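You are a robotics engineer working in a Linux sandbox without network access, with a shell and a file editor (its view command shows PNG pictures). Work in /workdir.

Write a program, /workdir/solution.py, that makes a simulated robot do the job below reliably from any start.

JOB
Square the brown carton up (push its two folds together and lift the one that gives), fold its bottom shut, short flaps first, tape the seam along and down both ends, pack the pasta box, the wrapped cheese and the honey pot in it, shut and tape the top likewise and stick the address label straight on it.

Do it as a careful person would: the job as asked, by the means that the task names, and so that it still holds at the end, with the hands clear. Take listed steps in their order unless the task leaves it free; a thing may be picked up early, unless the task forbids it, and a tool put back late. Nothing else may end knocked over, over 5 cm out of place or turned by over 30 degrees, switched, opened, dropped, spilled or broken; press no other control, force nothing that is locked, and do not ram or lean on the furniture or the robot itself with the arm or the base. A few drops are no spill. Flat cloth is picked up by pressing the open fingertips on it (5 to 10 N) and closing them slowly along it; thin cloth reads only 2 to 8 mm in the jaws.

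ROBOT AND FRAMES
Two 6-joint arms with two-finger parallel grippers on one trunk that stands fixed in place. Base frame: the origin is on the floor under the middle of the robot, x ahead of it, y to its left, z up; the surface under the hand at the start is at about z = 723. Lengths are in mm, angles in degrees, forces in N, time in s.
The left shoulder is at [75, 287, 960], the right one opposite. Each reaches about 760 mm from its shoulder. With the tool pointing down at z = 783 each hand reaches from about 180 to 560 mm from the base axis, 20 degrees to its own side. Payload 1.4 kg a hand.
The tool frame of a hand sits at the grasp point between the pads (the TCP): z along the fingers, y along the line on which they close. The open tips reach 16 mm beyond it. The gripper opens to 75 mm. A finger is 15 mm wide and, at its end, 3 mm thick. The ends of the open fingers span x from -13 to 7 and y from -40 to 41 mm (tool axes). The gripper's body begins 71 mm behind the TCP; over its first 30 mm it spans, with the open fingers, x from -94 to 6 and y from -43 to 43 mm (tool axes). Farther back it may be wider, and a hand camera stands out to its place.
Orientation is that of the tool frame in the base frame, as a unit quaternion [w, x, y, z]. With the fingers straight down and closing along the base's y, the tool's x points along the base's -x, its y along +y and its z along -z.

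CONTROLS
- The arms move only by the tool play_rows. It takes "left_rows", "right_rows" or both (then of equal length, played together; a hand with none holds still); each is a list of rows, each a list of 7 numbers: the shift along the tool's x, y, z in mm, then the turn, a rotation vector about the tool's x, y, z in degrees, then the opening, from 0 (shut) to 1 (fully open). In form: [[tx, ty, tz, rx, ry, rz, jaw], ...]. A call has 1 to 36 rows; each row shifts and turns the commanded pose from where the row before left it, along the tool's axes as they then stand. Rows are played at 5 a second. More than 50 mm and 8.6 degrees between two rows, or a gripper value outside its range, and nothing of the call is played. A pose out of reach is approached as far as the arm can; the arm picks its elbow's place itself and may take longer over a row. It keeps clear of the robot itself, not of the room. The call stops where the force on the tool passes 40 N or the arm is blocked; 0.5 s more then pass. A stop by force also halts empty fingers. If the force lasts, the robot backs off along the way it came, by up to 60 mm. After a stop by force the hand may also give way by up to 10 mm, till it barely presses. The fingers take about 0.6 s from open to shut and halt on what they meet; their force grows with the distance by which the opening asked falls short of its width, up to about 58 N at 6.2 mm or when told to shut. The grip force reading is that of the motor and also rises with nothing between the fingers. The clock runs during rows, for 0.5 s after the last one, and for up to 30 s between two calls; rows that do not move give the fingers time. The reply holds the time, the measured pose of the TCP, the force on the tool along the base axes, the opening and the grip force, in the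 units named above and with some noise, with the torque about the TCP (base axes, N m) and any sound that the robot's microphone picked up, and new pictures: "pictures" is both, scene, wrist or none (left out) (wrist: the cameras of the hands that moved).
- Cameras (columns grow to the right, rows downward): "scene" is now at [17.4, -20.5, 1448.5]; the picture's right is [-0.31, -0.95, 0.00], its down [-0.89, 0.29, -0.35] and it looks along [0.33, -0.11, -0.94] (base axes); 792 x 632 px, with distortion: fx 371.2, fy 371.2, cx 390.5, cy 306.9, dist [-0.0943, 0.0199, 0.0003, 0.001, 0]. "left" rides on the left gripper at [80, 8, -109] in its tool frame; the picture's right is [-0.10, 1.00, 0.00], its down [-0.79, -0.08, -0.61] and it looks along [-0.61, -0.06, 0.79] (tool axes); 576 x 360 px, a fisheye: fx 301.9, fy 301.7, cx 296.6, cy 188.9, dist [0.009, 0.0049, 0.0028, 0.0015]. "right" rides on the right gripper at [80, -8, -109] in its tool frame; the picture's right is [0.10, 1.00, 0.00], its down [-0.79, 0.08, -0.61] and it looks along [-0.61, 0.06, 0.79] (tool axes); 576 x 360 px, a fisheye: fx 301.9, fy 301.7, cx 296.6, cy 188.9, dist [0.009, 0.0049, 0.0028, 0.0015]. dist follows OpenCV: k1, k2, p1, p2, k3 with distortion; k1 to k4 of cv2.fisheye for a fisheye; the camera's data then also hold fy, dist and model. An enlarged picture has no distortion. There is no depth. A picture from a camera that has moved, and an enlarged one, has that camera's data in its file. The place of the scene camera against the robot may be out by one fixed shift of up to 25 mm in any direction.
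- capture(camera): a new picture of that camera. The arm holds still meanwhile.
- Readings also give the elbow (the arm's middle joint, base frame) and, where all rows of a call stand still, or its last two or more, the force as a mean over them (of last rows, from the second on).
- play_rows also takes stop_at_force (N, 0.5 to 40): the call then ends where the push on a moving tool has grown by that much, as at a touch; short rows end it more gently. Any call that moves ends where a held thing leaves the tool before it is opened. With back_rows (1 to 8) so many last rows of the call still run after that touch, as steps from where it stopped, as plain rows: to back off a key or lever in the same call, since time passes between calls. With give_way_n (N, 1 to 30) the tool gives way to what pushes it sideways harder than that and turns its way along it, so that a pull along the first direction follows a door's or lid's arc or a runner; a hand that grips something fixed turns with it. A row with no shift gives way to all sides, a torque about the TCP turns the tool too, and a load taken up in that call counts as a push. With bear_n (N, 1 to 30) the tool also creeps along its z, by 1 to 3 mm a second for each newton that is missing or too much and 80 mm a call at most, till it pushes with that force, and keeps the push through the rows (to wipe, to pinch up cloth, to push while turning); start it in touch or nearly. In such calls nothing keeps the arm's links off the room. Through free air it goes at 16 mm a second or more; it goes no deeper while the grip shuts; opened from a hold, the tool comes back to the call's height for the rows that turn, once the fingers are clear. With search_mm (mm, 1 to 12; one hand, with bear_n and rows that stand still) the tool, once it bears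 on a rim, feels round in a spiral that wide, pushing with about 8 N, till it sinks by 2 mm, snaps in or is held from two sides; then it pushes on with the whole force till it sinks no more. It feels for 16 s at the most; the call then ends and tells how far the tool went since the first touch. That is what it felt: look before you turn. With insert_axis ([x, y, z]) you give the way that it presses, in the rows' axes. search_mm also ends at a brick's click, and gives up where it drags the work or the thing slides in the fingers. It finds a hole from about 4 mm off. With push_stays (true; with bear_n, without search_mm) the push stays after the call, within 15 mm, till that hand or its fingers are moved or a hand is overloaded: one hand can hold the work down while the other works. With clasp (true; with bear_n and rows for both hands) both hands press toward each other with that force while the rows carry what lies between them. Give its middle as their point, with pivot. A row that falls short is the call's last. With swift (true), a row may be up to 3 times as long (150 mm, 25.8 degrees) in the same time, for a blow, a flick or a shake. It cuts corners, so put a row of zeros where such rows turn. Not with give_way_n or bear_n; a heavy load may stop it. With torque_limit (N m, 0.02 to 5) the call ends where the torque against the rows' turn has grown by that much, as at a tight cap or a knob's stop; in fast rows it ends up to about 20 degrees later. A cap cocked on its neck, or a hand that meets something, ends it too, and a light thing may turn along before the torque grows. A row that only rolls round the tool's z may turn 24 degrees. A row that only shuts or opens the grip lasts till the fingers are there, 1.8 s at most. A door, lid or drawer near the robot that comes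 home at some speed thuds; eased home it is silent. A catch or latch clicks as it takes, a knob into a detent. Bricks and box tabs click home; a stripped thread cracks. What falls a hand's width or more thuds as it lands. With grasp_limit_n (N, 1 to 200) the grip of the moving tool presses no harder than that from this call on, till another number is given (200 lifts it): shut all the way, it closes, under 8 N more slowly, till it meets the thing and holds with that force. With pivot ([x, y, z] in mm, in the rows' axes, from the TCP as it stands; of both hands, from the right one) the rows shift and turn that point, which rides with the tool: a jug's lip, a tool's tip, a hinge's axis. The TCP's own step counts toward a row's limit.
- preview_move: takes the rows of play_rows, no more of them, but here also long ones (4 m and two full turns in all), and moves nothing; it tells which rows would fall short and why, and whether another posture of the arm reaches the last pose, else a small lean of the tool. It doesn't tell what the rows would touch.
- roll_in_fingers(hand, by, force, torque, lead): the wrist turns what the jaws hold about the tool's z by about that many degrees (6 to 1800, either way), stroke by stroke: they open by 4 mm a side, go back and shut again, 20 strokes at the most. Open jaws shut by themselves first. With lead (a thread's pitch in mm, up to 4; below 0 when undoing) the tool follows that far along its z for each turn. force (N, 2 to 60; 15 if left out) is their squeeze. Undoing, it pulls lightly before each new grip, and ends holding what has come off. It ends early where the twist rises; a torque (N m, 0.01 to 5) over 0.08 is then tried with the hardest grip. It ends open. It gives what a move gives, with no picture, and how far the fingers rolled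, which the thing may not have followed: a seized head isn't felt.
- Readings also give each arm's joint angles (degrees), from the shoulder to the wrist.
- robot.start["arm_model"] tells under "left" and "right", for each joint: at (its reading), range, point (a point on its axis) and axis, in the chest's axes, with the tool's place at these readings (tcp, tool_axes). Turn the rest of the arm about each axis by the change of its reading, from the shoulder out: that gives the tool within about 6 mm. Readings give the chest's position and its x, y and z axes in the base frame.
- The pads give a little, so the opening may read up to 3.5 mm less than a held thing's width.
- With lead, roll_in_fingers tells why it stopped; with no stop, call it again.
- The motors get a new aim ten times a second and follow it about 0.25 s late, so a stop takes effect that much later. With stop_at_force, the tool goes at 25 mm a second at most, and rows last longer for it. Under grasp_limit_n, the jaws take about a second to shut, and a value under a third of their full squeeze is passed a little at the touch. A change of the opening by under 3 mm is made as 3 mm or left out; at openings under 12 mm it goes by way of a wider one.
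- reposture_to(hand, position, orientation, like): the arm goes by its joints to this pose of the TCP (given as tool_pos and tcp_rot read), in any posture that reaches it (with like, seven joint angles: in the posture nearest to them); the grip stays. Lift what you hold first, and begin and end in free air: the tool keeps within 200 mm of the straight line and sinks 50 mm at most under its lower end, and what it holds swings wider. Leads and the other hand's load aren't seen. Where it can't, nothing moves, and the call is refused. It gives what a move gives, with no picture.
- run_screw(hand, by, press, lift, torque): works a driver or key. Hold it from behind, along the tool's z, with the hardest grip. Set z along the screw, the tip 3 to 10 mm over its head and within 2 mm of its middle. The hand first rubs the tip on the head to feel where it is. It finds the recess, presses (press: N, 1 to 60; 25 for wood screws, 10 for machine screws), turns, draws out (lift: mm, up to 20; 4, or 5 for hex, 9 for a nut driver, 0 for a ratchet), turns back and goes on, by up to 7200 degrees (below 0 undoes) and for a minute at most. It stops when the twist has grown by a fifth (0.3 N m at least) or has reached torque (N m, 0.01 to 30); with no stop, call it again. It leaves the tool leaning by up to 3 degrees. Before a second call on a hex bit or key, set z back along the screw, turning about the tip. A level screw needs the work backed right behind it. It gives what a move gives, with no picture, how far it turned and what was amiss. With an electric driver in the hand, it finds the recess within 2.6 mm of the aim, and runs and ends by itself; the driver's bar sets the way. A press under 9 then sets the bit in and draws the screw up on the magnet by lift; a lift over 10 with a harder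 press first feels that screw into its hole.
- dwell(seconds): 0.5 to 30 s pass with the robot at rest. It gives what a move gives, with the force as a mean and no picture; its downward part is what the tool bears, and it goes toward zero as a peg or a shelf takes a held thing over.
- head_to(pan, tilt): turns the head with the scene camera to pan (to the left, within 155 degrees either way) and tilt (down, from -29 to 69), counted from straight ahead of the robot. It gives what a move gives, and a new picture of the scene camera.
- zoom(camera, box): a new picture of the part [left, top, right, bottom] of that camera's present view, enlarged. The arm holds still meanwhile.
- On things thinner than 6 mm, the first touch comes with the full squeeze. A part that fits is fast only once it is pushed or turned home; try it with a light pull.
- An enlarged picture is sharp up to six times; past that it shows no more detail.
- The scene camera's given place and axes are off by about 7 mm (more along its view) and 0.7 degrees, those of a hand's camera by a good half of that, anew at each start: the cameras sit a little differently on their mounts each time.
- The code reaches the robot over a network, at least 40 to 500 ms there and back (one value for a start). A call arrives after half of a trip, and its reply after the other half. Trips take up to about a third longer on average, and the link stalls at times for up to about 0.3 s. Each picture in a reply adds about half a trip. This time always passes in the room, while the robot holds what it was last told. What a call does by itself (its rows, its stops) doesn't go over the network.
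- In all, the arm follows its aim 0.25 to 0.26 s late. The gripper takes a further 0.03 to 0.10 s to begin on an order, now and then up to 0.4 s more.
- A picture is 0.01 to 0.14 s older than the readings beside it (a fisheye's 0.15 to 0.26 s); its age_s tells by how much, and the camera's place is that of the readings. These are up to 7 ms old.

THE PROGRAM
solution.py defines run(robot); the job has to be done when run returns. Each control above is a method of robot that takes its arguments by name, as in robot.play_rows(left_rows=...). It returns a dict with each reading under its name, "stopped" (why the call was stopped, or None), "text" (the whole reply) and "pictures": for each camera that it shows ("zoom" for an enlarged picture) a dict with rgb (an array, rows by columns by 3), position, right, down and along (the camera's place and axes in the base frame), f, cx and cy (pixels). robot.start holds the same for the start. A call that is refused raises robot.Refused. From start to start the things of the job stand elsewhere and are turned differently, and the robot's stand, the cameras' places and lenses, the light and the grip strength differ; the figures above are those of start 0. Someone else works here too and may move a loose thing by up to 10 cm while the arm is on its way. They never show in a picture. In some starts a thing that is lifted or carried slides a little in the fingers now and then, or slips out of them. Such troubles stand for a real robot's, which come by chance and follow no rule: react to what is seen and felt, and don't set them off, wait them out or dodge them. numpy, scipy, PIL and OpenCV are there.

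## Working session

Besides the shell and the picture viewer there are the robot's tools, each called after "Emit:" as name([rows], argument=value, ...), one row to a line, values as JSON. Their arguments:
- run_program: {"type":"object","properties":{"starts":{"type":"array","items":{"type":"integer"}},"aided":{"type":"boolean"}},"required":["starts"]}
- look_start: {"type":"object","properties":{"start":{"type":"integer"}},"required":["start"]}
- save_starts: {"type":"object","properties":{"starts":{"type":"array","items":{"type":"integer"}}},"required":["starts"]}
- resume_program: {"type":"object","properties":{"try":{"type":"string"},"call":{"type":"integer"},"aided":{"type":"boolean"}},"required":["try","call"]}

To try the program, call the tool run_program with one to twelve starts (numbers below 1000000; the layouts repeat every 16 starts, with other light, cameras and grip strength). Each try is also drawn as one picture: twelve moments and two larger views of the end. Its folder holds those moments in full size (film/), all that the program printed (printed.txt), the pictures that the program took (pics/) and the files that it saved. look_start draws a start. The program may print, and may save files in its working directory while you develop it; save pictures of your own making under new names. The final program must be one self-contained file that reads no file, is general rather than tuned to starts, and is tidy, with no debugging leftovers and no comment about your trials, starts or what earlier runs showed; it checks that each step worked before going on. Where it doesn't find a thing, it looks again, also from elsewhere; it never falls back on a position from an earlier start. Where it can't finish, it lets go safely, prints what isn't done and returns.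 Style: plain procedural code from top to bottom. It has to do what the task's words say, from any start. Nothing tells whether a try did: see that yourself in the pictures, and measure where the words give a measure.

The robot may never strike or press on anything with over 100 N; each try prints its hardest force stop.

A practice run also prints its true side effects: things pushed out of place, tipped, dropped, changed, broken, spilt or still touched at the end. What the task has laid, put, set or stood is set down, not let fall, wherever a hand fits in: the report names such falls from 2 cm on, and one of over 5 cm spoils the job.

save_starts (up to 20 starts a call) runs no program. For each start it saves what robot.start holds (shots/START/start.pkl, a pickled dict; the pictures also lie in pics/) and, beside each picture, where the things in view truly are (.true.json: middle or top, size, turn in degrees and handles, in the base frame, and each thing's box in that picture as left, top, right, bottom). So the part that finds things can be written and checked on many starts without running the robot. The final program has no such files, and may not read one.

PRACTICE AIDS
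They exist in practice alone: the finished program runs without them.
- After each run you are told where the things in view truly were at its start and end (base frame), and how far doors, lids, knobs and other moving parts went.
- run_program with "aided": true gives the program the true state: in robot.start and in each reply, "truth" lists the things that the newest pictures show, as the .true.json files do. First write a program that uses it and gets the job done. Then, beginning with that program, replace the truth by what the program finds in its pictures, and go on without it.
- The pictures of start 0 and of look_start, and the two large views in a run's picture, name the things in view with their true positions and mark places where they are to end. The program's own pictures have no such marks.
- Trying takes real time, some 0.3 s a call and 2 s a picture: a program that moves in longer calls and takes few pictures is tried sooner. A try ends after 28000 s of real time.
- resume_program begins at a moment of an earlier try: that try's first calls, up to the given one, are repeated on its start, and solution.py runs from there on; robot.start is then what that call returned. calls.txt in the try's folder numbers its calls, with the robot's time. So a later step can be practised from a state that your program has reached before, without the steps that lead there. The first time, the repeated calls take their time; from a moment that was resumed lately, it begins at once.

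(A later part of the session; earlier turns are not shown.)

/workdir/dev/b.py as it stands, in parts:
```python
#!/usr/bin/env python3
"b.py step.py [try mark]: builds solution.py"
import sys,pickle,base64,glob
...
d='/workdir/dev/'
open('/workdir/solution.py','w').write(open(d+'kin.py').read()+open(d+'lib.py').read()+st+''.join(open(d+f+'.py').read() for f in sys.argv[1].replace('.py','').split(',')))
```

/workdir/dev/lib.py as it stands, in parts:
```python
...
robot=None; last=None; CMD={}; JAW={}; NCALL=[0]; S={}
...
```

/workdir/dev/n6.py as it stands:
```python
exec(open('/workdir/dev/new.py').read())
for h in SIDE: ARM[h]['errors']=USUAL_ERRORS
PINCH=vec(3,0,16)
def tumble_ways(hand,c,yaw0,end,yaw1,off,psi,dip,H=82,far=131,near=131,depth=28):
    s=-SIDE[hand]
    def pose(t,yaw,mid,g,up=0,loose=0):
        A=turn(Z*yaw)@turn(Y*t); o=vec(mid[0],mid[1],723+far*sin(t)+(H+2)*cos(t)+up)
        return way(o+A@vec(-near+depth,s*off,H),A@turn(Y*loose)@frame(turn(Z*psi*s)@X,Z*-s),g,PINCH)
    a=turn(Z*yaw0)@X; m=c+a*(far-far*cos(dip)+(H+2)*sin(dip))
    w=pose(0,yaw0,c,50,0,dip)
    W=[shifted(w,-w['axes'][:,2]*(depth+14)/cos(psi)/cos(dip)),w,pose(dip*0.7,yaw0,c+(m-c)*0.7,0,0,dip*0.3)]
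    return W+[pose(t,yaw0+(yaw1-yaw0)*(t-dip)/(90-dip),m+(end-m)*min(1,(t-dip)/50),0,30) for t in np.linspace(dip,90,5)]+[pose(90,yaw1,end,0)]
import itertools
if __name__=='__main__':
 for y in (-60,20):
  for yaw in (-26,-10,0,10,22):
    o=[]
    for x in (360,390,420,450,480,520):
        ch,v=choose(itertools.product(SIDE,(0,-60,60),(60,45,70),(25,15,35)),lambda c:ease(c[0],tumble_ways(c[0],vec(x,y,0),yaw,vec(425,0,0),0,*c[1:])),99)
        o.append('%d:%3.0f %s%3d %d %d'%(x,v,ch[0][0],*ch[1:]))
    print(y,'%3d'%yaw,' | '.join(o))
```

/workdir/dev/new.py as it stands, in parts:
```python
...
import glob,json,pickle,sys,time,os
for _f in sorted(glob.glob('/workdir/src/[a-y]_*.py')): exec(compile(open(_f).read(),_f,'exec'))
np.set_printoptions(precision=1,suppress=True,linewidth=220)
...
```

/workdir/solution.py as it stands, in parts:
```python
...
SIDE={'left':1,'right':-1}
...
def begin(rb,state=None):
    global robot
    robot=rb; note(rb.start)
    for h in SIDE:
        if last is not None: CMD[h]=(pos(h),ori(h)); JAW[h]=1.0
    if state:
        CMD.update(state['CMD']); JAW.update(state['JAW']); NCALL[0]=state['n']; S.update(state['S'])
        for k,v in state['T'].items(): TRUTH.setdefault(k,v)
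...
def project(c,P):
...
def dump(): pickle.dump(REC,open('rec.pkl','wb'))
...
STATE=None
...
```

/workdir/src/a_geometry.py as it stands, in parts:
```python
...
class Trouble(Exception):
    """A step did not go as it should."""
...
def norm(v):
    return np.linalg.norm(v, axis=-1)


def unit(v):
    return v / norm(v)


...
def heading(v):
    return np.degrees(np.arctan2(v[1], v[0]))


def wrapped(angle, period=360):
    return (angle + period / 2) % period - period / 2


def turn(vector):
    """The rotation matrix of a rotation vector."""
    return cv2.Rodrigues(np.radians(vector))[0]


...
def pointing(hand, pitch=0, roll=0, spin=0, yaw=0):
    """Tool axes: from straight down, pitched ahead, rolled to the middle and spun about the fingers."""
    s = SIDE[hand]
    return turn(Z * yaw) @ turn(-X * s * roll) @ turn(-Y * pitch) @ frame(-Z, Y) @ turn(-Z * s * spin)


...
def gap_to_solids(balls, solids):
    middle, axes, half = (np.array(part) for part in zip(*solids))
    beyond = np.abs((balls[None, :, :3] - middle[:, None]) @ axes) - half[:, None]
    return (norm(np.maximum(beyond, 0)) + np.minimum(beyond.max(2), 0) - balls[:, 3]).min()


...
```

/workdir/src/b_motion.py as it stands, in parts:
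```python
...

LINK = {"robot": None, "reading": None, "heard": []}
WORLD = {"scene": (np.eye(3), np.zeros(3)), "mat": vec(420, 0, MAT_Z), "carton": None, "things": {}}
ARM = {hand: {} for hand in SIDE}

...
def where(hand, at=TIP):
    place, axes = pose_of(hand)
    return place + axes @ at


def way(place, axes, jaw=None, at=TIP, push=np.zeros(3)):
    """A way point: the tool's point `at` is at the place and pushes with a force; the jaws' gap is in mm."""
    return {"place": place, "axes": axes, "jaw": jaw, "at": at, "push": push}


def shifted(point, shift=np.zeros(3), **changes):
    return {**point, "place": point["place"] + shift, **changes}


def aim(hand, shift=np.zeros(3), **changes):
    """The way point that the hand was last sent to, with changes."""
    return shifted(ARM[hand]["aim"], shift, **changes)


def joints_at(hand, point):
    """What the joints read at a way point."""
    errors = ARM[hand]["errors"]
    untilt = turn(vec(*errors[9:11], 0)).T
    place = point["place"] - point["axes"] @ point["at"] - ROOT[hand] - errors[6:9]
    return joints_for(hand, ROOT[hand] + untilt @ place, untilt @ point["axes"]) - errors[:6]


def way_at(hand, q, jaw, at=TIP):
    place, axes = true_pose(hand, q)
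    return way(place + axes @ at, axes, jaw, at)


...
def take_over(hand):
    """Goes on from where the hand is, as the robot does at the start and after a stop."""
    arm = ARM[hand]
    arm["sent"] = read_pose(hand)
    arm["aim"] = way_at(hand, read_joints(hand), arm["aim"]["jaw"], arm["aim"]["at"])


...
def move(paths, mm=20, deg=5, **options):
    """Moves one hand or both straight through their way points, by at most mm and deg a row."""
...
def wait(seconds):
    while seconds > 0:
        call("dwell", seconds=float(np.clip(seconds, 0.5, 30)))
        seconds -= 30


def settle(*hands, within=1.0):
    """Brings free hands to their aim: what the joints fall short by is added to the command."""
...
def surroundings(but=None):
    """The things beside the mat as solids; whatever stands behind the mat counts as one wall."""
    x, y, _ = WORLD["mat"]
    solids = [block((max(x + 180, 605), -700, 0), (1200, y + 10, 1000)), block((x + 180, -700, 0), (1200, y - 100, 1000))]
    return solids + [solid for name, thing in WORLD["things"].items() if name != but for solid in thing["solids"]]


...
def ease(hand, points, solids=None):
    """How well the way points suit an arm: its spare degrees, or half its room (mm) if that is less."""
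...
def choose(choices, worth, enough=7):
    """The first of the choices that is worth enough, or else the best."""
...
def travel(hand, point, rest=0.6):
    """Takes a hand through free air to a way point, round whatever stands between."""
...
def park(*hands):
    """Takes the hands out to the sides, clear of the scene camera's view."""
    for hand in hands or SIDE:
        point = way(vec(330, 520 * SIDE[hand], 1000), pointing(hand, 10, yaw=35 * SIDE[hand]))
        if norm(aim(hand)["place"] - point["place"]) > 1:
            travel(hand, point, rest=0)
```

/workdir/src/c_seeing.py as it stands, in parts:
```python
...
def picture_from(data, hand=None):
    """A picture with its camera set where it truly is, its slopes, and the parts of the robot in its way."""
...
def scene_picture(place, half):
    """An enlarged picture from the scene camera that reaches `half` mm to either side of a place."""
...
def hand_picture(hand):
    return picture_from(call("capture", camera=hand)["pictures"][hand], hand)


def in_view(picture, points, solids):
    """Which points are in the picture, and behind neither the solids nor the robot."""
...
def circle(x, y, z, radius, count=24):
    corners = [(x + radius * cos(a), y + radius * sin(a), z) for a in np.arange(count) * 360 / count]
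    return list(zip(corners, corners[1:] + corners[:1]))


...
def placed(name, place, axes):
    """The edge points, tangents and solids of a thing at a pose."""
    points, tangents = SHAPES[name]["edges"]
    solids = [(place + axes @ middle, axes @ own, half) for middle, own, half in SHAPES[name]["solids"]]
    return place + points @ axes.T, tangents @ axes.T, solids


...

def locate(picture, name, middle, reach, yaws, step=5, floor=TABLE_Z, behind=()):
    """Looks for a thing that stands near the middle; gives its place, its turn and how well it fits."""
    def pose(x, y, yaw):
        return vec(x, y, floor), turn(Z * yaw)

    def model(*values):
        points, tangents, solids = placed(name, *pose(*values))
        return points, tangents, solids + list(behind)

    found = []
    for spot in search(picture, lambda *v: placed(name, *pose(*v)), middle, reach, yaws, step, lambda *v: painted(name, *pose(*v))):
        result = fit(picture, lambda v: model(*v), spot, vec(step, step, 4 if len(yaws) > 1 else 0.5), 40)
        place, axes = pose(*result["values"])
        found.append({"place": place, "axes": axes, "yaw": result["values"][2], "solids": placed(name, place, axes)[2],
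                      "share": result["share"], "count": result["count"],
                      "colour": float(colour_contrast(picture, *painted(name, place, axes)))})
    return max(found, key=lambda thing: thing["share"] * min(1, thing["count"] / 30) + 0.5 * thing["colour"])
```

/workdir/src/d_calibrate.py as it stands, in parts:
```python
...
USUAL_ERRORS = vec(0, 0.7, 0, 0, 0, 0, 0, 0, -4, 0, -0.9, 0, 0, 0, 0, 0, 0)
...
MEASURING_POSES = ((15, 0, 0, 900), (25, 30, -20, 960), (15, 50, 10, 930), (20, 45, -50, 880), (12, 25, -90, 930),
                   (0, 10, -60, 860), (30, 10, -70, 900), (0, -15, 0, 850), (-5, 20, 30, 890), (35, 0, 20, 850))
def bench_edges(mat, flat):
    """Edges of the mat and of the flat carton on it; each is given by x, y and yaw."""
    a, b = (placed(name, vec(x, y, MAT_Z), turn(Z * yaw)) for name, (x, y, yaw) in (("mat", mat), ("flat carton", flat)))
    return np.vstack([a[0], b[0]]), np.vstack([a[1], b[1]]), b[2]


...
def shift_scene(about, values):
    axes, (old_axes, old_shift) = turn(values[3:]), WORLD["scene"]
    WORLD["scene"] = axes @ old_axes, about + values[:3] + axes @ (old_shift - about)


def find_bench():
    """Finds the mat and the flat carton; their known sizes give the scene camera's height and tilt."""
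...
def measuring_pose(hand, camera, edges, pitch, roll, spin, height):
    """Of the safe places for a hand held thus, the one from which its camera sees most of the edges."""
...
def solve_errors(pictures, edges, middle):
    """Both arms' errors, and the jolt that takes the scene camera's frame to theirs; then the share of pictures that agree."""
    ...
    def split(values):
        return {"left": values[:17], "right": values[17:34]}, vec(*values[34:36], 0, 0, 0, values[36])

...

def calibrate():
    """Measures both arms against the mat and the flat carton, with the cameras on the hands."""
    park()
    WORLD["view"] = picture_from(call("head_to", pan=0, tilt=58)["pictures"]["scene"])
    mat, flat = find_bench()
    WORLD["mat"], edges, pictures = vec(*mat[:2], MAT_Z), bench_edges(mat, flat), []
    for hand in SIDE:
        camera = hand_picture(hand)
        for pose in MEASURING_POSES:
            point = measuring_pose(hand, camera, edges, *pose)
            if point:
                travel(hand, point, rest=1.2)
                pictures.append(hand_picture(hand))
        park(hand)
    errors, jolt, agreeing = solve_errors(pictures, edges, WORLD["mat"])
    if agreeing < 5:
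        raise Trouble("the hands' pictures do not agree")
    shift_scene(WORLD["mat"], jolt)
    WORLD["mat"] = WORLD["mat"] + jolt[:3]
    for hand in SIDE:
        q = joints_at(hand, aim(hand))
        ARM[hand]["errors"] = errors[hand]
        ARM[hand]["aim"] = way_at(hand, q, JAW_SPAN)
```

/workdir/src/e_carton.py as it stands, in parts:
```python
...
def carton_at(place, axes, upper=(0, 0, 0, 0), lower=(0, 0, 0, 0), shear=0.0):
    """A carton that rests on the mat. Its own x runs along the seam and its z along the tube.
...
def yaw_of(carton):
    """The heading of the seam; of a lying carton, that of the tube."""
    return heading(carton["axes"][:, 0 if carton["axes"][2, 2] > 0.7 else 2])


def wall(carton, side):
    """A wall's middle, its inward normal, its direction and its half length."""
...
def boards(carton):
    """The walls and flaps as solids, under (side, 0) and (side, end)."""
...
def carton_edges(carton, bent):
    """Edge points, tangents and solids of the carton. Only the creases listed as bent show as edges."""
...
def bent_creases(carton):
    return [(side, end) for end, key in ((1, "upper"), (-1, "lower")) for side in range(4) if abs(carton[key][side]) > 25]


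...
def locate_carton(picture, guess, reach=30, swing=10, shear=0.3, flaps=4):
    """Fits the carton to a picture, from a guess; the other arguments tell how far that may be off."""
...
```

View /workdir/start0/pics/000_scene.png

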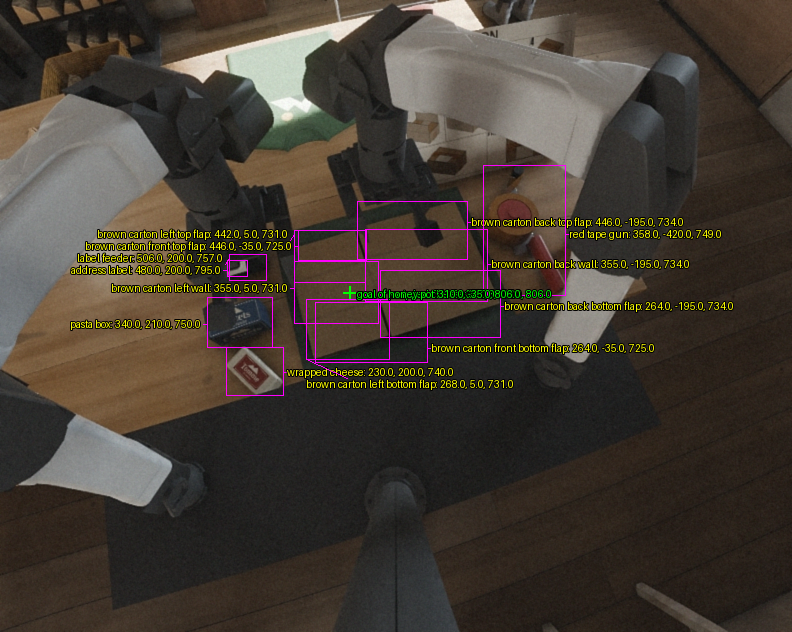

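```bash
cd /workdir; cat > dev/z_dev.py <<'E'

# ================================================================ dev hooks
import pickle, time, traceback
np.set_printoptions(precision=1,suppress=True,linewidth=220)
_log=open('log.txt','w')
def _fmt(x): return '%.1f'%x if isinstance(x,(float,np.floating)) else str(x)
def print(*a): _log.write(' '.join(map(_fmt,a)).replace('np.float64','').replace('array','')+'\n'); _log.flush()
TRUTH={}; NCALL=[0]; SHOTS=[0]
_call=call
def call(name,**k):
    try: r=_call(name,**k)
    except Trouble as e: print('  REFUSED',NCALL[0],str(e)[:200]); raise
    NCALL[0]+=1
    for e in r.get('truth') or []: TRUTH[e['name'].replace('brown carton ','')]=e
    t=[l for l in r['text'].split('\n') if not l.startswith(('clock','stops so','left_','right_','chest','head','pictures','left joints','right joints','truth','heard: rip'))]
    if name=='play_rows' and t and 'as much as was asked' not in t[0]: print('  TEXT',NCALL[0],' | '.join(t)[:160])
    return r
def T(n,k='centre'): return vec(*TRUTH[n][k])
def refresh(): call('capture',camera='scene')
def angles():
    g=lambda k:f"{TRUTH[k]['now']:.0f}" if k in TRUTH else '?'
    return 'wall '+g('left wall')+' B '+' '.join(g(f'{a} bottom flap') for a in('left','right','front','back'))+' T '+' '.join(g(f'{a} top flap') for a in('left','right','front','back'))
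def true_carton():
    try:
        P=[T(f'{k} {e} flap','pivot') for k in('front','back') for e in('bottom','top')]; a=T('front bottom flap','axis')
        return '%s yaw %.0f'%(np.mean(P,0).round(),wrapped(heading(a),180))
    except KeyError: return '?'
def tell(tag,*a):
    if TRUTH: refresh()
    print(' ',tag,'#%d'%NCALL[0],*a,'|',true_carton(),angles())
def force(h): return vec(*LINK['reading'][h+'_ft_force']).round()
def off(h): return (where(h,aim(h)['at'])-aim(h)['place']).round()
def save(name,pic,pts=None,solids=()):
    im=(255*(np.clip(np.exp(pic['light'])-12,0,255)/255)**0.8).astype(np.uint8)[:,:,::-1].copy()
    if pts is not None:
        for u,v in project(pic,pts[in_view(pic,pts,solids)]): cv2.circle(im,(int(u*8),int(v*8)),9,(0,255,255),-1,cv2.LINE_AA,3)
    cv2.imwrite('s%03d_%s.jpg'%(NCALL[0],name.replace(' ','')),im)
def shot(name,place=None,half=260):
    save(name,scene_picture(place if place is not None else WORLD['carton']['middle'] if WORLD['carton'] else WORLD['mat'],half))
def stash(name,**d):
    if 'picture' in d: d['picture']={k:v for k,v in d['picture'].items() if k not in('light','slopes')}
    pickle.dump(dict(d,truth=dict(TRUTH),call=NCALL[0]),open('d%03d_%s.pkl'%(NCALL[0],name.replace(' ','')),'wb'))
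def mark(name):
    call('dwell',seconds=0.5)
    W={k:({a:b for a,b in v.items() if a not in('light','slopes')} if k=='view' else v) for k,v in WORLD.items()}
    pickle.dump(dict(ARM=ARM,WORLD=W,heard=LINK['heard'],T=TRUTH,n=NCALL[0],name=name,clock=LINK['reading']['clock']),open(f'mark_{name}.pkl','wb'))
    print('MARK',name,NCALL[0],'t',round(LINK['reading']['clock']))
def run(robot):
    begin(robot); steps=[s for s in STEPS]
    names=[s[1].__name__ for s in steps]; first=0
    if STATE:
        for h in SIDE: ARM[h].update(STATE['ARM'][h])
        WORLD.update(STATE['WORLD']); LINK['heard']=STATE['heard']; TRUTH.update(STATE['T']); NCALL[0]=STATE['n']
        if STATE['name'] in names: first=names.index(STATE['name'])+1
    todo=[globals()[n] for n in PLAN] if PLAN else [s[1] for s in steps[first:]]
    try:
        for step in todo:
            step(); mark(step.__name__)
            if step.__name__==LAST: break
        print('END')
    except Trouble as e:
        print('FAILED',step.__name__,NCALL[0],e)
        try: tell('fail'); shot('fail')
        except Exception: pass
    except Exception: print('CRASH',traceback.format_exc()[-700:])
    if not KEEP_HEAD: call('head_to',pan=150,tilt=0)
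E
cat > dev/mk.py <<'E'
#!/usr/bin/env python3
"mk.py [final] [last=step] [from=try:mark] [plan=a,b] [with=file]: builds solution.py"
import sys,glob,pickle,base64,re
o=dict(a.split('=') if '=' in a else (a,1) for a in sys.argv[1:])
src=''.join(open(f).read().rstrip('\n')+'\n\n\n' for f in sorted(glob.glob('/workdir/src/[a-y]_*.py'))).rstrip('\n')+'\n'
if 'final' in o: out=re.sub(r'(?m)^ *#D .*\n','',src)
else:
    out=src.replace('#D ','')+open('/workdir/dev/z_dev.py').read()
    for w in filter(None,o.get('with','').split(',')): out+=open('/workdir/dev/%s.py'%w).read()
    st='None'
    if 'from' in o:
        t,m=o['from'].split(':'); f=glob.glob(f'/workdir/runs/{t}*/mark_{m}.pkl')[0]; raw=open(f,'rb').read(); print(f.split('/')[3],'call',pickle.loads(raw)['n'])
        st=f'pickle.loads(__import__("base64").b64decode({base64.b64encode(raw)!r}))'
    out+=f"\nSTATE={st}\nLAST={o.get('last')!r}\nPLAN={o['plan'].split(',') if 'plan' in o else None!r}\nKEEP_HEAD={'head' in o}\n"
compile(out,'solution.py','exec'); open('/workdir/solution.py','w').write(out)
E
chmod +x dev/mk.py
cat dev/n4.py | head -40; python3 - <<'E'
exec(open('/workdir/dev/n6.py').read().split("if __name__")[0])
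for y in (-70,-20,20):
  for yaw in (-15,-10,-5,0):
    o=[]
    for x in (450,465,480):
        ch,v=choose(itertools.product(SIDE,(0,-60,60),(60,45,70),(25,15,35)),lambda c:ease(c[0],tumble_ways(c[0],vec(x,y,0),yaw,vec(425,0,0),0,*c[1:])),99)
        o.append('%d:%3.0f %s%3d %d %d'%(x,v,ch[0][0],*ch[1:]))
    print(y,'%3d'%yaw,' | '.join(o))
E
```

```text
exec(open('/workdir/dev/new.py').read()); SC=pickle.load(open('scenes.pkl','rb')); parked(); R=[]
for st in range(1,16):
    TR=layout(st); WORLD['scene']=SC[st]; p=picture_from(raw(f'/workdir/runs/06{4+st//8}_start{st}/pics/006_zoom.png')); e=TR['red tape gun']; P=vec(*e['handles'][0][:2],720); G=turn(Z*e['yaw'])
    def model(v):
        E=circle(v[0],v[1],v[2],37.5)+circle(v[0],v[1],v[2],v[3])+circle(v[4],v[5],v[2],12,10)+[((-58,y,z),(60,y,z)) for y,z in((v[6],43),(v[7],15))]
        A=[lines(x,1e9) for x in (E[:58],)]; B=[np.linspace(a,b,13) for a,b in E[58:]]
        pts=np.vstack([A[0][0]]+B); tn=np.vstack([A[0][1]]+[np.tile(X,(13,1))]*2); return P+pts@G.T,tn@G.T,[]
    r=fit(p,model,vec(128,26,56,54,235,-34,-10,10),vec(2,2,2,1,2,2,2,2)); R.append(r['values'])
print(np.median(R,0),np.std(R,0))
WORLD['scene']=SC[10]; ims=[]; lab=[]
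up=lambda x,y,yaw,u,l=(0,0,0,0):carton_at(vec(x,y),turn(Z*yaw),u,l); shut=(100,100,90,90)
for f,g,kw in (('045_start10/pics/228',up(421,-12,92,(80,80,0,0)),dict(flaps=(15,15,4,4),shear=3)),('048_start10/pics/220',up(430,-12,92,(100,100,0,0)),dict(flaps=(15,15,4,4),shear=3)),('048_start10/pics/252',up(417,-2,3,(100,100,45,45)),dict(flaps=(4,4,12,12),shear=2)),('061_start10/pics/407',up(600,0,10,shut),{}),
   ('067_start10/pics/442',up(420,0,0,(0,0,0,0),shut),dict(flaps=6)),('068_start10/pics/519',up(420,0,0,(0,0,0,0),shut),dict(flaps=6)),('067_start10/pics/426',carton_at(vec(520,0),turn(Y*90),shut,(0,0,0,0)),dict(swing=15)),('054_start10/pics/*',up(417,-2,3,shut),{})):
    f=sorted(glob.glob(f'/workdir/runs/{f}_zoom.png'))[-1]; p=picture_from(raw(f)); t=time.time(); k=locate_carton(p,g,reach=60,**kw)
    print(f[14:17],k['middle'],'yaw %.1f shear %.1f'%(yaw_of(k),k['shear']),k['upper'],'%.2f'%k['share'],k['count'],'%.1fs'%(time.time()-t)); e=carton_edges(k,bent_creases(g)); ims.append(overlay(p,e[0],e[2],400))
sheet(ims,4)
-70 -15 450: 15 l-60 60 35 | 465: 19 l 60 70 35 | 480: 20 l 60 70 35
-70 -10 450: 13 l  0 70 35 | 465: 17 l  0 70 35 | 480: 17 l  0 70 35
-70  -5 450:  9 l-60 70 35 | 465: 13 l-60 70 35 | 480: 13 l-60 70 35
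-70   0 450:  3 r 60 70 35 | 465:  7 r 60 70 35 | 480: 10 r 60 70 35
-20 -15 450: 12 l 60 70 35 | 465: 15 l  0 60 35 | 480: 19 l  0 60 35
-20 -10 450: 10 l-60 60 35 | 465: 14 l 60 70 35 | 480: 18 l 60 70 35
-20  -5 450:  7 l  0 70 35 | 465: 12 l  0 70 35 | 480: 15 l  0 70 35
-20   0 450:  3 r  0 70 35 | 465:  7 r  0 70 35 | 480: 12 r  0 70 35
20 -15 450:  8 l-60 45 35 | 465: 11 l-60 45 35 | 480: 14 l 60 60 35
20 -10 450:  9 l 60 70 35 | 465: 10 l  0 60 35 | 480: 15 l  0 60 35
20  -5 450:  5 l-60 60 35 | 465:  9 l 60 70 35 | 480: 13 l 60 70 35
20   0 450:  3 l  0 70 35 | 465:  7 l  0 70 35 | 480: 12 l  0 70 35
```

```bash
cd /workdir/dev; cat n3.py | cut -c1-330; cat n5.py | cut -c1-300 | head -20; cat t36.py t39.py | cut -c1-260 | head -60
```

```text
exec(open('/workdir/dev/new.py').read())
try: SC=pickle.load(open('scenes.pkl','rb'))
except Exception:
    SC={}
    for st in range(16):
        blank(); parked(); TR=layout(st); C,yaw=true_flat(TR); d=f'/workdir/runs/06{4+st//8}_start{st}/pics/'
        scene_picture=lambda *a:picture_from(raw(d+'004_zoom.png')); mat,flat=find_bench()
        shift_scene(vec(*mat[:2],MAT_Z),vec(*(MATS[st]-mat[:2]),0,0,0,-mat[2])); SC[st]=WORLD['scene']
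        print(st,'flat rel',(turn(-Z*mat[2])@vec(*(flat-mat)[:2],0))[:2]+MATS[st]-C[:2],round(flat[2]-mat[2]-yaw,1))
    pickle.dump(SC,open('scenes.pkl','wb'))
parked(); ims=[];lab=[]
for name,tn,pic,mid,reach,yaws in (('pasta box',)*2+('005',vec(400,380),(230,230),np.arange(-90,90,6)),('wrapped cheese',)*2+('005',vec(400,380),(230,230),np.arange(-90,90,6)),('label','address label','005',vec(600,300),(200,200),np.arange(-40,41,4)),('honey pot',)*2+('006',vec(400,-450),(220,200),[0]),('tape gun','red tape gun'
    print(name); o=[]
    for st in range(16):
        TR=layout(st); WORLD['scene']=SC[st]; p=picture_from(raw(f'/workdir/runs/06{4+st//8}_start{st}/pics/{pic}_zoom.png')); e=TR[tn]; t=time.time()
        P=vec(*(e['handles'][0] if 'gun' in name else e['centre'])); yaw=e['yaw']+(90 if name=='label' else 0)
        f=locate(p,name,mid,reach,yaws,6); uv=project(p,P)
        o.append('%d%s %s %.1f s%.2f c%.2f'%(st,'' if ((uv>40)&(uv<p['size']-40)).all() else '*',(turn(-Z*yaw)@(f['place']-P))[:2],wrapped(f['yaw']-yaw,180) if len(yaws)>1 else 0,f['share'],f['colour']))
        if st in(1,9,11): a=placed(name,f['place'],f['axes']); ims.append(overlay(p,a[0],a[2],300)); lab.append(st)
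    print(' | '.join(o),'%.1fs'%(time.time()-t))
sheet(ims,5,lab)
exec(open('/workdir/dev/new.py').read())
for st in range(16):
    TR=layout(st); C,yaw=true_flat(TR); v=turn(Z*yaw)@Y; th=true_things(TR); m=vec(*MATS[st],0); L,R=C+v*210,C-v*210
    g=lambda P:min((round(gap_to_solids(np.array([[*(P+Z*z),0] for z in(5,30,60)]),t['solids'])),n[:5]) for n,t in th.items())
    print(st,'C',C[:2].round(),round(yaw),'L',L[:2].round(),'in mat %d'%(225-(L-m)[1]),g(L),'R',R[:2].round(),'in mat %d'%(225+(R-m)[1]),g(R),'| label',th['label']['place'][:2],round(th['label']['yaw']),'gun',th['tape gun']['place'][:2])
def main():
    h='right'; S['lax']=1
    for k in SIDE: CMD[k]=(pos(k),ori(k))
    go(h,CMD[h][0]+V(-70,-20,0),mm=8); go(h,CMD[h][0]+V(30,-200,60)); go('left',CMD['left'][0]+V(-20,20,60)); go('left',V(400,220,1000)); look('e',V(560,0,880),150); flaps()
def main():
    c,yaw,_,_=walls_mid(); a=rot(Z,yaw)@X; v=np.cross(Z,a)
    g=c-a*5+Z*15
    def st(tag):
        cc,yy,tl,ax=walls_mid(); vv=rot(Z,yy)@Y; aa=rot(Z,yy)@X
        print(tag,cc,round(yy,1),round(tl,1),ax*10,*[(h[0],(pos(h)+ori(h)@V(7,0,16)-cc)@np.column_stack([aa,vv,Z]),force(h)) for h in SIDE]); return cc,yy
    B=lambda p,F,out=0,d=35,**k: both((p,yaw,d,F,out,40,0),**k)
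    B(g+V(-40,0,110),0,70); B(g,0,30); B(g,0,5)
    settle({h:clasp(h,g,yaw,35,0,5,40,0)[0] for h in SIDE}); st('near')
    B(g,16,mm=6,deg=3); st('F16'); look('f16',g,170)
    B(g+Z*35,16,mm=6); st('lift'); call('dwell',seconds=5); st('5s'); look('f17',g,170)
    for F in (13,11,9,7,5):
        B(g+Z*35,F,mm=6); call('dwell',seconds=2); st('F%d'%F)
    B(g,16,mm=6); st('F16'); B(g-a*60,16,mm=20); st('fast');  B(g-a*90,16,mm=3); st('slow')
```

```bash
cd /workdir/src; cat > f_look.py <<'E'
# ---------------------------------------------------------------- finding things

# Where a thing is looked for first, from the middle of the mat, how far round there, and at which turns.
ZONES = {"pasta box": (vec(-30, 420, 0), vec(290, 240), np.arange(-90, 90, 6)),
         "wrapped cheese": (vec(-30, 420, 0), vec(290, 240), np.arange(-90, 90, 6)),
         "label": (vec(170, 330, 0), vec(200, 200), np.arange(-44, 45, 4)),
         "honey pot": (vec(-50, -440, 0), vec(220, 200), np.zeros(1)),
         "tape gun": (vec(-90, -320, 0), vec(150, 150), np.arange(-45, 46, 3))}


def likeness(thing):
    return thing["share"] * min(1, thing["count"] / 30) + 0.5 * thing["colour"]


def turn_head(pan):
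    if WORLD.get("pan") != pan:
        WORLD["pan"], WORLD["view"] = pan, picture_from(call("head_to", pan=pan, tilt=58)["pictures"]["scene"])


def locate_again(picture, name, thing, reach):
    turns = thing["yaw"] + np.arange(-6, 7, 3) if len(ZONES[name][2]) > 1 else [0]
    return locate(picture, name, thing["place"], reach, turns, 3, behind=boards(WORLD["carton"]).values() if WORLD["carton"] else ())


def close_picture(name, thing):
    points = placed(name, thing["place"], thing["axes"])[0]
    middle = (points.min(0) + points.max(0)) / 2
    return scene_picture(middle, norm(points - middle).max() + 60)


def find_thing(name):
    """Finds a thing with the scene camera. If in doubt, it looks farther round, with the head turned."""
    offset, reach, yaws = ZONES[name]
    middle, found = WORLD["mat"] + offset, []
    park()
    for pan, more in ((0, 0), (round(heading(middle) / 2), 100), (round(heading(middle)), 40)):
        turn_head(pan)
        rough = locate(scene_picture(middle, reach.max() + more + 110), name, middle, reach + more, yaws, 6)
        found.append(locate_again(close_picture(name, rough), name, rough, 9))
        if likeness(found[-1]) > 0.8:
            break
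    turn_head(0)
    thing = max(found, key=lambda one: likeness(one) + 0.1 * (one is found[0]))
    #D seen_thing(name, thing, len(found))
    if likeness(thing) < 0.55:
        raise Trouble(f"the {name} is not to be seen")
    WORLD["things"][name] = thing
    return thing


def survey():
    for name in ZONES:
        find_thing(name)


def look_at_flat(near):
    """The flat carton, looked for close to where it lay and, if it is not there, farther round."""
    for reach, swing, step in ((12, 6, 4), (130, 45, 7)):
        flat = locate(scene_picture(near["place"], 270 + reach), "flat carton", near["place"], reach,
                      near["yaw"] + np.arange(-swing, swing + 1, 3), step, MAT_Z)
        #D print('  flat', flat['place'][:2], flat['yaw'], '%.2f %.2f' % (flat['share'], flat['colour']), flat['count'])
        if flat["share"] > 0.55:
            return flat
    raise Trouble("the flat carton is not to be seen")


def look_at_carton(guess=None, shear=2, flaps=5):
    """Parks the hands and finds the carton; shear and flaps tell how far the guess may be off in these."""
    guess = WORLD["carton"] = guess or WORLD["carton"]
    park()
    picture = scene_picture(guess["middle"], 290)
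    near, far = (locate_carton(picture, guess, reach, swing, shear, flaps) for reach, swing in ((30, 10), (120, 25)))
    carton = far if far["share"] > near["share"] + 0.04 else near
    #D seen_carton(picture, guess, carton, near, far, shear, flaps)
    if carton["share"] < 0.33:
        raise Trouble("the carton is not as it should be")
    WORLD["carton"] = carton
    return carton


def has_moved(carton):
    """Whether the carton has left its place since it was found; the hands stay where they are."""
    now = locate_carton(scene_picture(carton["middle"], 290), carton, 5, 0, 0.3, 2)
    #D print('  still', '%.2f' % now['share'], now['count'], now['middle'] - carton['middle'])
    return now["count"] > 50 and (now["share"] < 0.6 * carton["share"] or norm(now["middle"] - carton["middle"]) > 9)
E
cat > g_square.py <<'E'
# ---------------------------------------------------------------- squaring the carton up

ANCHOR, HOOK = vec(7, 3, 16), vec(7, -JAW_SPAN / 2, 16)
TUBE_YAW, TUBE_PITCH = -10, 15


def lying_tube(base, yaw, angle):
    """The carton on its side, opened by an angle; base is the middle of the wall that it lies on."""
    axes = turn(Z * yaw) @ np.column_stack([Y, Z, X])
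    return carton_at(base - axes[:, 0] * WIDTH / 2 * cos(angle), axes, shear=angle - 90)


def anchor_way(base, yaw, pitch, squeeze=0, out=0, up=0):
    """The shut left fingers at the carton's left fold, planted on the mat unless they are up."""
    left = turn(Z * yaw) @ Y
    push = -squeeze * left if up else -0.8 * squeeze * left - (5 + 0.3 * squeeze) * Z
    return way(base + left * (128 + out) + Z * up, pointing("left", pitch, 25, yaw=yaw), 0, ANCHOR, push)


def hook_way(base, yaw, pitch, angle, squeeze=0, out=0, up=0):
    """The open right fingers astride the right fold, squeezing it toward the left one."""
    left, steep = turn(Z * yaw) @ Y, max(angle, 75)
    fold = base - left * (122 + 160 * cos(angle)) + Z * (4 + 160 * sin(angle))
    tip = fold + np.interp(angle, (10, 80), (0.6, 22)) * (left * cos(steep) / sin(steep) - Z)
    return way(tip - left * out + Z * up, pointing("right", pitch, 15, yaw=yaw), JAW_SPAN, HOOK, squeeze * unit(base + 122 * left - fold))


def flat_base(flat, offset):
    return flat["place"] + flat["axes"] @ vec(offset, 80, 0)


def fold_pitch(hand, flat, offset):
    """The best pitch for a hand at its fold of the flat carton, and how well that suits it."""
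    base, yaw = flat_base(flat, offset), flat["yaw"]

    def ways(pitch):
        if hand == "left":
            return [anchor_way(base, yaw, pitch, 20), anchor_way(base, yaw, pitch, up=45)]
        return [hook_way(base, yaw, pitch, 2, 20, out=8), hook_way(base, yaw, pitch, 27), hook_way(base, yaw, pitch + 8, 85)]
    return choose((10, 0, 20, 30), lambda pitch: ease(hand, ways(pitch), surroundings()))


def shove_flat(flat, hand):
    """Pushes the flat carton by a flap's edge, away from what stands too close on a hand's side."""
    offset, _ = choose((-70, 70, -90, 90, -115, 115), lambda offset: fold_pitch(hand, flat, offset)[1])
    pitch, _ = fold_pitch(hand, flat, offset)
    base, yaw = flat_base(flat, offset), flat["yaw"]
    start = anchor_way(base, yaw, pitch, up=4) if hand == "left" else hook_way(base, yaw, pitch, 2, out=5, up=-4)
    inward = -SIDE[hand] * flat["axes"][:, 1]
    travel(hand, shifted(start, 60 * Z))
    move({hand: [shifted(start, 8 * Z)]}, mm=12)
    settle(hand)
    move({hand: [start, shifted(start, 55 * inward), shifted(start, 48 * inward + 10 * Z), shifted(start, 48 * inward + 90 * Z)]}, mm=9)
    park(hand)


def reach_folds():
    """Brings the fingers over the two folds; gives the base, the yaw and the hands' pitches."""
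    for _ in range(6):
        flat = WORLD["flat"] = look_at_flat(WORLD["flat"])
        offset, _ = choose((-10, -25, 10, -40, 25, 40), lambda offset: min(fold_pitch(hand, flat, offset)[1] for hand in SIDE), 5)
        plans = {hand: fold_pitch(hand, flat, offset) for hand in SIDE}
        tight = min(SIDE, key=lambda hand: plans[hand][1])
        #D print('  folds', offset, {h: (p[0], round(p[1])) for h, p in plans.items()})
        if plans[tight][1] < 2:
            park()
            shove_flat(flat, tight)
            continue
        base, yaw, left, right = flat_base(flat, offset), flat["yaw"], plans["left"][0], plans["right"][0]
        travel("left", anchor_way(base, yaw, left, up=45), rest=0)
        travel("right", hook_way(base, yaw, right, 2, out=8, up=40))
        if norm(look_at_flat(flat)["place"] - flat["place"]) < 5:
            return base, yaw, left, right
    raise Trouble("the fingers find no room at the carton's folds")


def crack_open(base, yaw, left, right, up):
    """Pushes the folds together and lifts the right one; tells whether the carton opens."""
    def squeeze(angle, force, mm=8):
        move({"left": [anchor_way(base, yaw, left, force)], "right": [hook_way(base, yaw, right, angle, force, up=up)]}, mm=mm, rest=0.4)
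        #D tell('sq', angle, force, off('left'), off('right'), norm(where("left", ANCHOR) - where("right", HOOK)), globals()['force']('right'))
        return norm(where("left", ANCHOR) - where("right", HOOK))

    move({"left": [anchor_way(base, yaw, left, up=7)], "right": [hook_way(base, yaw, right, 2, out=8, up=up)]}, mm=10, rest=0.6)
    settle("left", "right", within=0.7)
    try:
        span = squeeze(2, 7, 5)
        if span > 395 and span - squeeze(2, 29) < 12:
            squeeze(10, 29, 5)
            if 7 < span - squeeze(27, 12) < 26:
                return True
            squeeze(8, 5)
    except Trouble:
        pass
    move({"left": [anchor_way(base, yaw, left, up=3), anchor_way(base, yaw, left, up=45)],
          "right": [aim("right", push=0 * Z), hook_way(base, yaw, right, 2, out=8, up=60)]}, mm=12)
    return False


def tube_station():
    """Where the carton has room to be leant over and stood up."""
    def room(base):
        points = carton_edges(lying_tube(base, TUBE_YAW, 140), [(side, end) for side in range(4) for end in (-1, 1)])[0]
        return gap_to_solids(np.column_stack([points, np.zeros(len(points))]), surroundings())
    return choose([vec(x, y, MAT_Z) for y in range(0, -101, -20) for x in (465, 450)], room, 12)[0]


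def carry_tube(base, yaw, left, right):
    """Slides the carton, squeezed between the hands, to its station."""
    station = tube_station()
    steps = [(base + (station - base) * t, yaw + (TUBE_YAW - yaw) * t, t) for t in np.linspace(0, 1, 5)]
    move({"left": [anchor_way(b, y, left + (TUBE_PITCH - left) * t, 10, up=10) for b, y, t in steps],
          "right": [hook_way(b, y, right + (TUBE_PITCH - right) * t, 85, 10) for b, y, t in steps]}, mm=9, deg=3, rest=0.4)
    #D tell('carried', station, off('left'), off('right'))
    return station


def lean_tube(base, angle):
    """Leans the carton's walls past upright for a while, so that they spring back to square."""
    left = turn(Z * TUBE_YAW) @ Y

    def pressed(now):
        push = 9 * (left * cos(now) - Z * sin(now)) + 4 * (left * sin(now) + Z * cos(now))
        return {**hook_way(base, TUBE_YAW, TUBE_PITCH, now), "push": push}

    move({"left": [anchor_way(base, TUBE_YAW, TUBE_PITCH, out=10, up=14)], "right": [pressed(85)]}, mm=8)
    move({"left": [aim("left", -110 * aim("left")["axes"][:, 2])]})
    WORLD["carton"] = lying_tube(base, TUBE_YAW, 88)
    park("left")
    move({"right": [pressed(now) for now in np.linspace(85, angle, 7)]}, mm=10)
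    wait(14)
    #D tell('leant', angle, off('right'), force('right'))
    move({"right": [hook_way(base, TUBE_YAW, TUBE_PITCH, now, up=5) for now in np.linspace(angle, 85, 7)]}, mm=12)
    move({"right": [aim("right", 60 * Z)]})
    return look_at_carton(lying_tube(base, TUBE_YAW, 90), shear=8, flaps=3)


def take_tube(tube):
    """Takes the open carton between the hands again; gives its base and yaw."""
    yaw, angle = yaw_of(tube), 90 + tube["shear"]
    base = vec(*wall(tube, RIGHT)[0][:2], MAT_Z)
    travel("left", anchor_way(base, yaw, TUBE_PITCH, out=12, up=45), rest=0)
    travel("right", hook_way(base, yaw, TUBE_PITCH, angle, out=12, up=50))
    move({"left": [anchor_way(base, yaw, TUBE_PITCH, out=12, up=10), anchor_way(base, yaw, TUBE_PITCH, 10, up=10)],
          "right": [hook_way(base, yaw, TUBE_PITCH, angle, out=12, up=3), hook_way(base, yaw, TUBE_PITCH, angle, 10)]}, mm=9)
    return base, yaw


def square_up():
    for up in (0, 1.5, -1.5, 3, -3, 0.7, -0.7):
        base, yaw, left, right = reach_folds()
        if crack_open(base, yaw, left, right, up):
            break
    else:
        raise Trouble("the carton does not open")
    steps = [(angle, np.interp(angle, (27, 85), (12, 8))) for angle in range(35, 86, 10)]
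    move({"left": [anchor_way(base, yaw, left, force) for _, force in steps],
          "right": [hook_way(base, yaw, right + angle / 11, angle, force) for angle, force in steps]}, mm=10, rest=0.4)
    #D tell('open', off('left'), off('right'))
    angle = 132
    tube = lean_tube(carry_tube(base, yaw, left, right + 8), angle)
    for _ in range(3):
        if tube["shear"] > -4:
            return
        angle = min(angle - 1.2 * tube["shear"], 152)
        tube = lean_tube(carry_tube(*take_tube(tube), TUBE_PITCH, TUBE_PITCH), angle)
    if tube["shear"] < -8:
        raise Trouble("the carton does not stay square")
E
cat > y_run.py <<'E'
# ---------------------------------------------------------------- the job

STEPS = (("measuring the arms", calibrate), ("finding the things", survey), ("squaring the carton up", square_up))


def begin(robot):
    LINK.update(robot=robot, reading=robot.start, heard=[])
    WORLD.update(scene=(np.eye(3), np.zeros(3)), mat=vec(420, 0, MAT_Z), carton=None, things={}, pan=None)
    for hand in SIDE:
        ARM[hand].update(errors=USUAL_ERRORS, trim=np.zeros(6), load=None, aim={"jaw": JAW_SPAN, "at": TIP})
        take_over(hand)
E
python3 - <<'E'
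import re
p='/workdir/src/d_calibrate.py'; s=open(p).read()
a=s.index('def calibrate():')
s=s[:a]+'''def measure_arms():
    """Measures both arms against the mat and the flat carton, with the cameras on the hands; tells whether all agrees."""
    mat, flat = find_bench()
    WORLD["mat"], edges, pictures = vec(*mat[:2], MAT_Z), bench_edges(mat, flat), []
    for hand in SIDE:
        camera = hand_picture(hand)
        for pose in MEASURING_POSES:
            point = measuring_pose(hand, camera, edges, *pose)
            if point:
                travel(hand, point, rest=1.2)
                pictures.append(hand_picture(hand))
        park(hand)
    WORLD["flat"] = look_at_flat({"place": vec(*flat[:2], MAT_Z), "yaw": flat[2]})
    if norm(WORLD["flat"]["place"][:2] - flat[:2]) > 5:
        return False
    errors, jolt, agreeing = solve_errors(pictures, edges, WORLD["mat"])
    #D print('  cal', len(pictures), agreeing, WORLD['mat'] + jolt[:3], jolt[5], '\\n  ', errors['left'], '\\n  ', errors['right'])
    if agreeing < 5:
        return False
    shift_scene(WORLD["mat"], jolt)
    WORLD["mat"], WORLD["pan"] = WORLD["mat"] + jolt[:3], None
    WORLD["flat"]["place"] += jolt[:3]
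    for hand in SIDE:
        q = joints_at(hand, aim(hand))
        ARM[hand]["errors"] = errors[hand]
        ARM[hand]["aim"] = way_at(hand, q, JAW_SPAN)
    return True


def calibrate():
    park()
    turn_head(0)
    if not any(measure_arms() for _ in range(3)):
        raise Trouble("the hands' pictures do not agree")
    turn_head(0)
'''
open(p,'w').write(s)
p='/workdir/src/b_motion.py'; s=open(p).read()
s=s.replace('''LINK = {"robot": None, "reading": None, "heard": []}
WORLD = {"scene": (np.eye(3), np.zeros(3)), "mat": vec(420, 0, MAT_Z), "carton": None, "things": {}}
ARM = {hand: {} for hand in SIDE}''','''LINK = {"robot": None, "reading": None, "heard": []}
WORLD = {"scene": (np.eye(3), np.zeros(3)), "mat": vec(420, 0, MAT_Z), "carton": None, "things": {}, "pan": None}
ARM = {hand: {} for hand in SIDE}''')
s=s.replace('''if norm(aim(hand)["place"] - point["place"]) > 1:''','''if norm(aim(hand)["place"] - point["place"]) > 60:''')
open(p,'w').write(s)
p='/workdir/src/c_seeing.py'; s=open(p).read()
s=s.replace('''    return max(found, key=lambda thing: thing["share"] * min(1, thing["count"] / 30) + 0.5 * thing["colour"])''','''    return max(found, key=likeness)''')
s=s.replace('''def locate(picture''','''def likeness(thing):
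    return thing["share"] * min(1, thing["count"] / 30) + 0.5 * thing["colour"]


def locate(picture''')
open(p,'w').write(s)
p='/workdir/src/f_look.py'; s=open(p).read()
s=s.replace('''def likeness(thing):
    return thing["share"] * min(1, thing["count"] / 30) + 0.5 * thing["colour"]


''','').replace('WORLD.get("pan")','WORLD["pan"]')
open(p,'w').write(s)
p='/workdir/src/y_run.py'; s=open(p).read()
s=s.replace('''    LINK.update(robot=robot, reading=robot.start, heard=[])
    WORLD.update(scene=(np.eye(3), np.zeros(3)), mat=vec(420, 0, MAT_Z), carton=None, things={}, pan=None)
''','''    LINK.update(robot=robot, reading=robot.start)
''')
open(p,'w').write(s)
E
cat >> ../dev/z_dev.py <<'E'
NAMES={'tape gun':'red tape gun','label':'address label'}
def seen_thing(name,t,n=1):
    e=TRUTH.get(NAMES.get(name,name)); d='?'
    if e: d='%s %.0f'%((t['place']-vec(*(e['handles'][0] if 'gun' in name else e['centre'])))[:2].round(),wrapped(t['yaw']-e['yaw']-(90 if name=='label' else 0),180)*(name!='honey pot'))
    print('  saw',name[:7],n,t['place'][:2].round(),round(t['yaw']),'err',d,'%.2f %.2f'%(t['share'],t['colour']),t['count'])
def seen_carton(picture,guess,c,near,far,shear,flaps):
    e=carton_edges(c,bent_creases(guess)); save('carton',picture,e[0],e[2]); stash('carton',picture=picture,guess=guess,found=c,shear=shear,flaps=flaps)
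    print('  carton #%d'%NCALL[0],c['middle'].round(),'yaw %.0f sh %.0f'%(yaw_of(c),c['shear']),c['upper'].round(),'%.2f %.2f'%(near['share'],far['share']),'|',true_carton(),angles())
E
cd /workdir; dev/mk.py; sed -n 1,12p runs/070_start10/calls.txt | cut -c1-200; cat runs/070_start10/printed.txt | head -c 600
```

```text
1 1.1 s head_to
2 4.7 s play_rows
3 6.1 s play_rows
4 7.0 s play_rows
5 7.8 s play_rows
6 8.6 s play_rows
7 9.5 s play_rows
8 10.9 s play_rows
9 12.1 s play_rows
10 13.2 s play_rows
11 14.4 s play_rows
12 15.6 s play_rows
```

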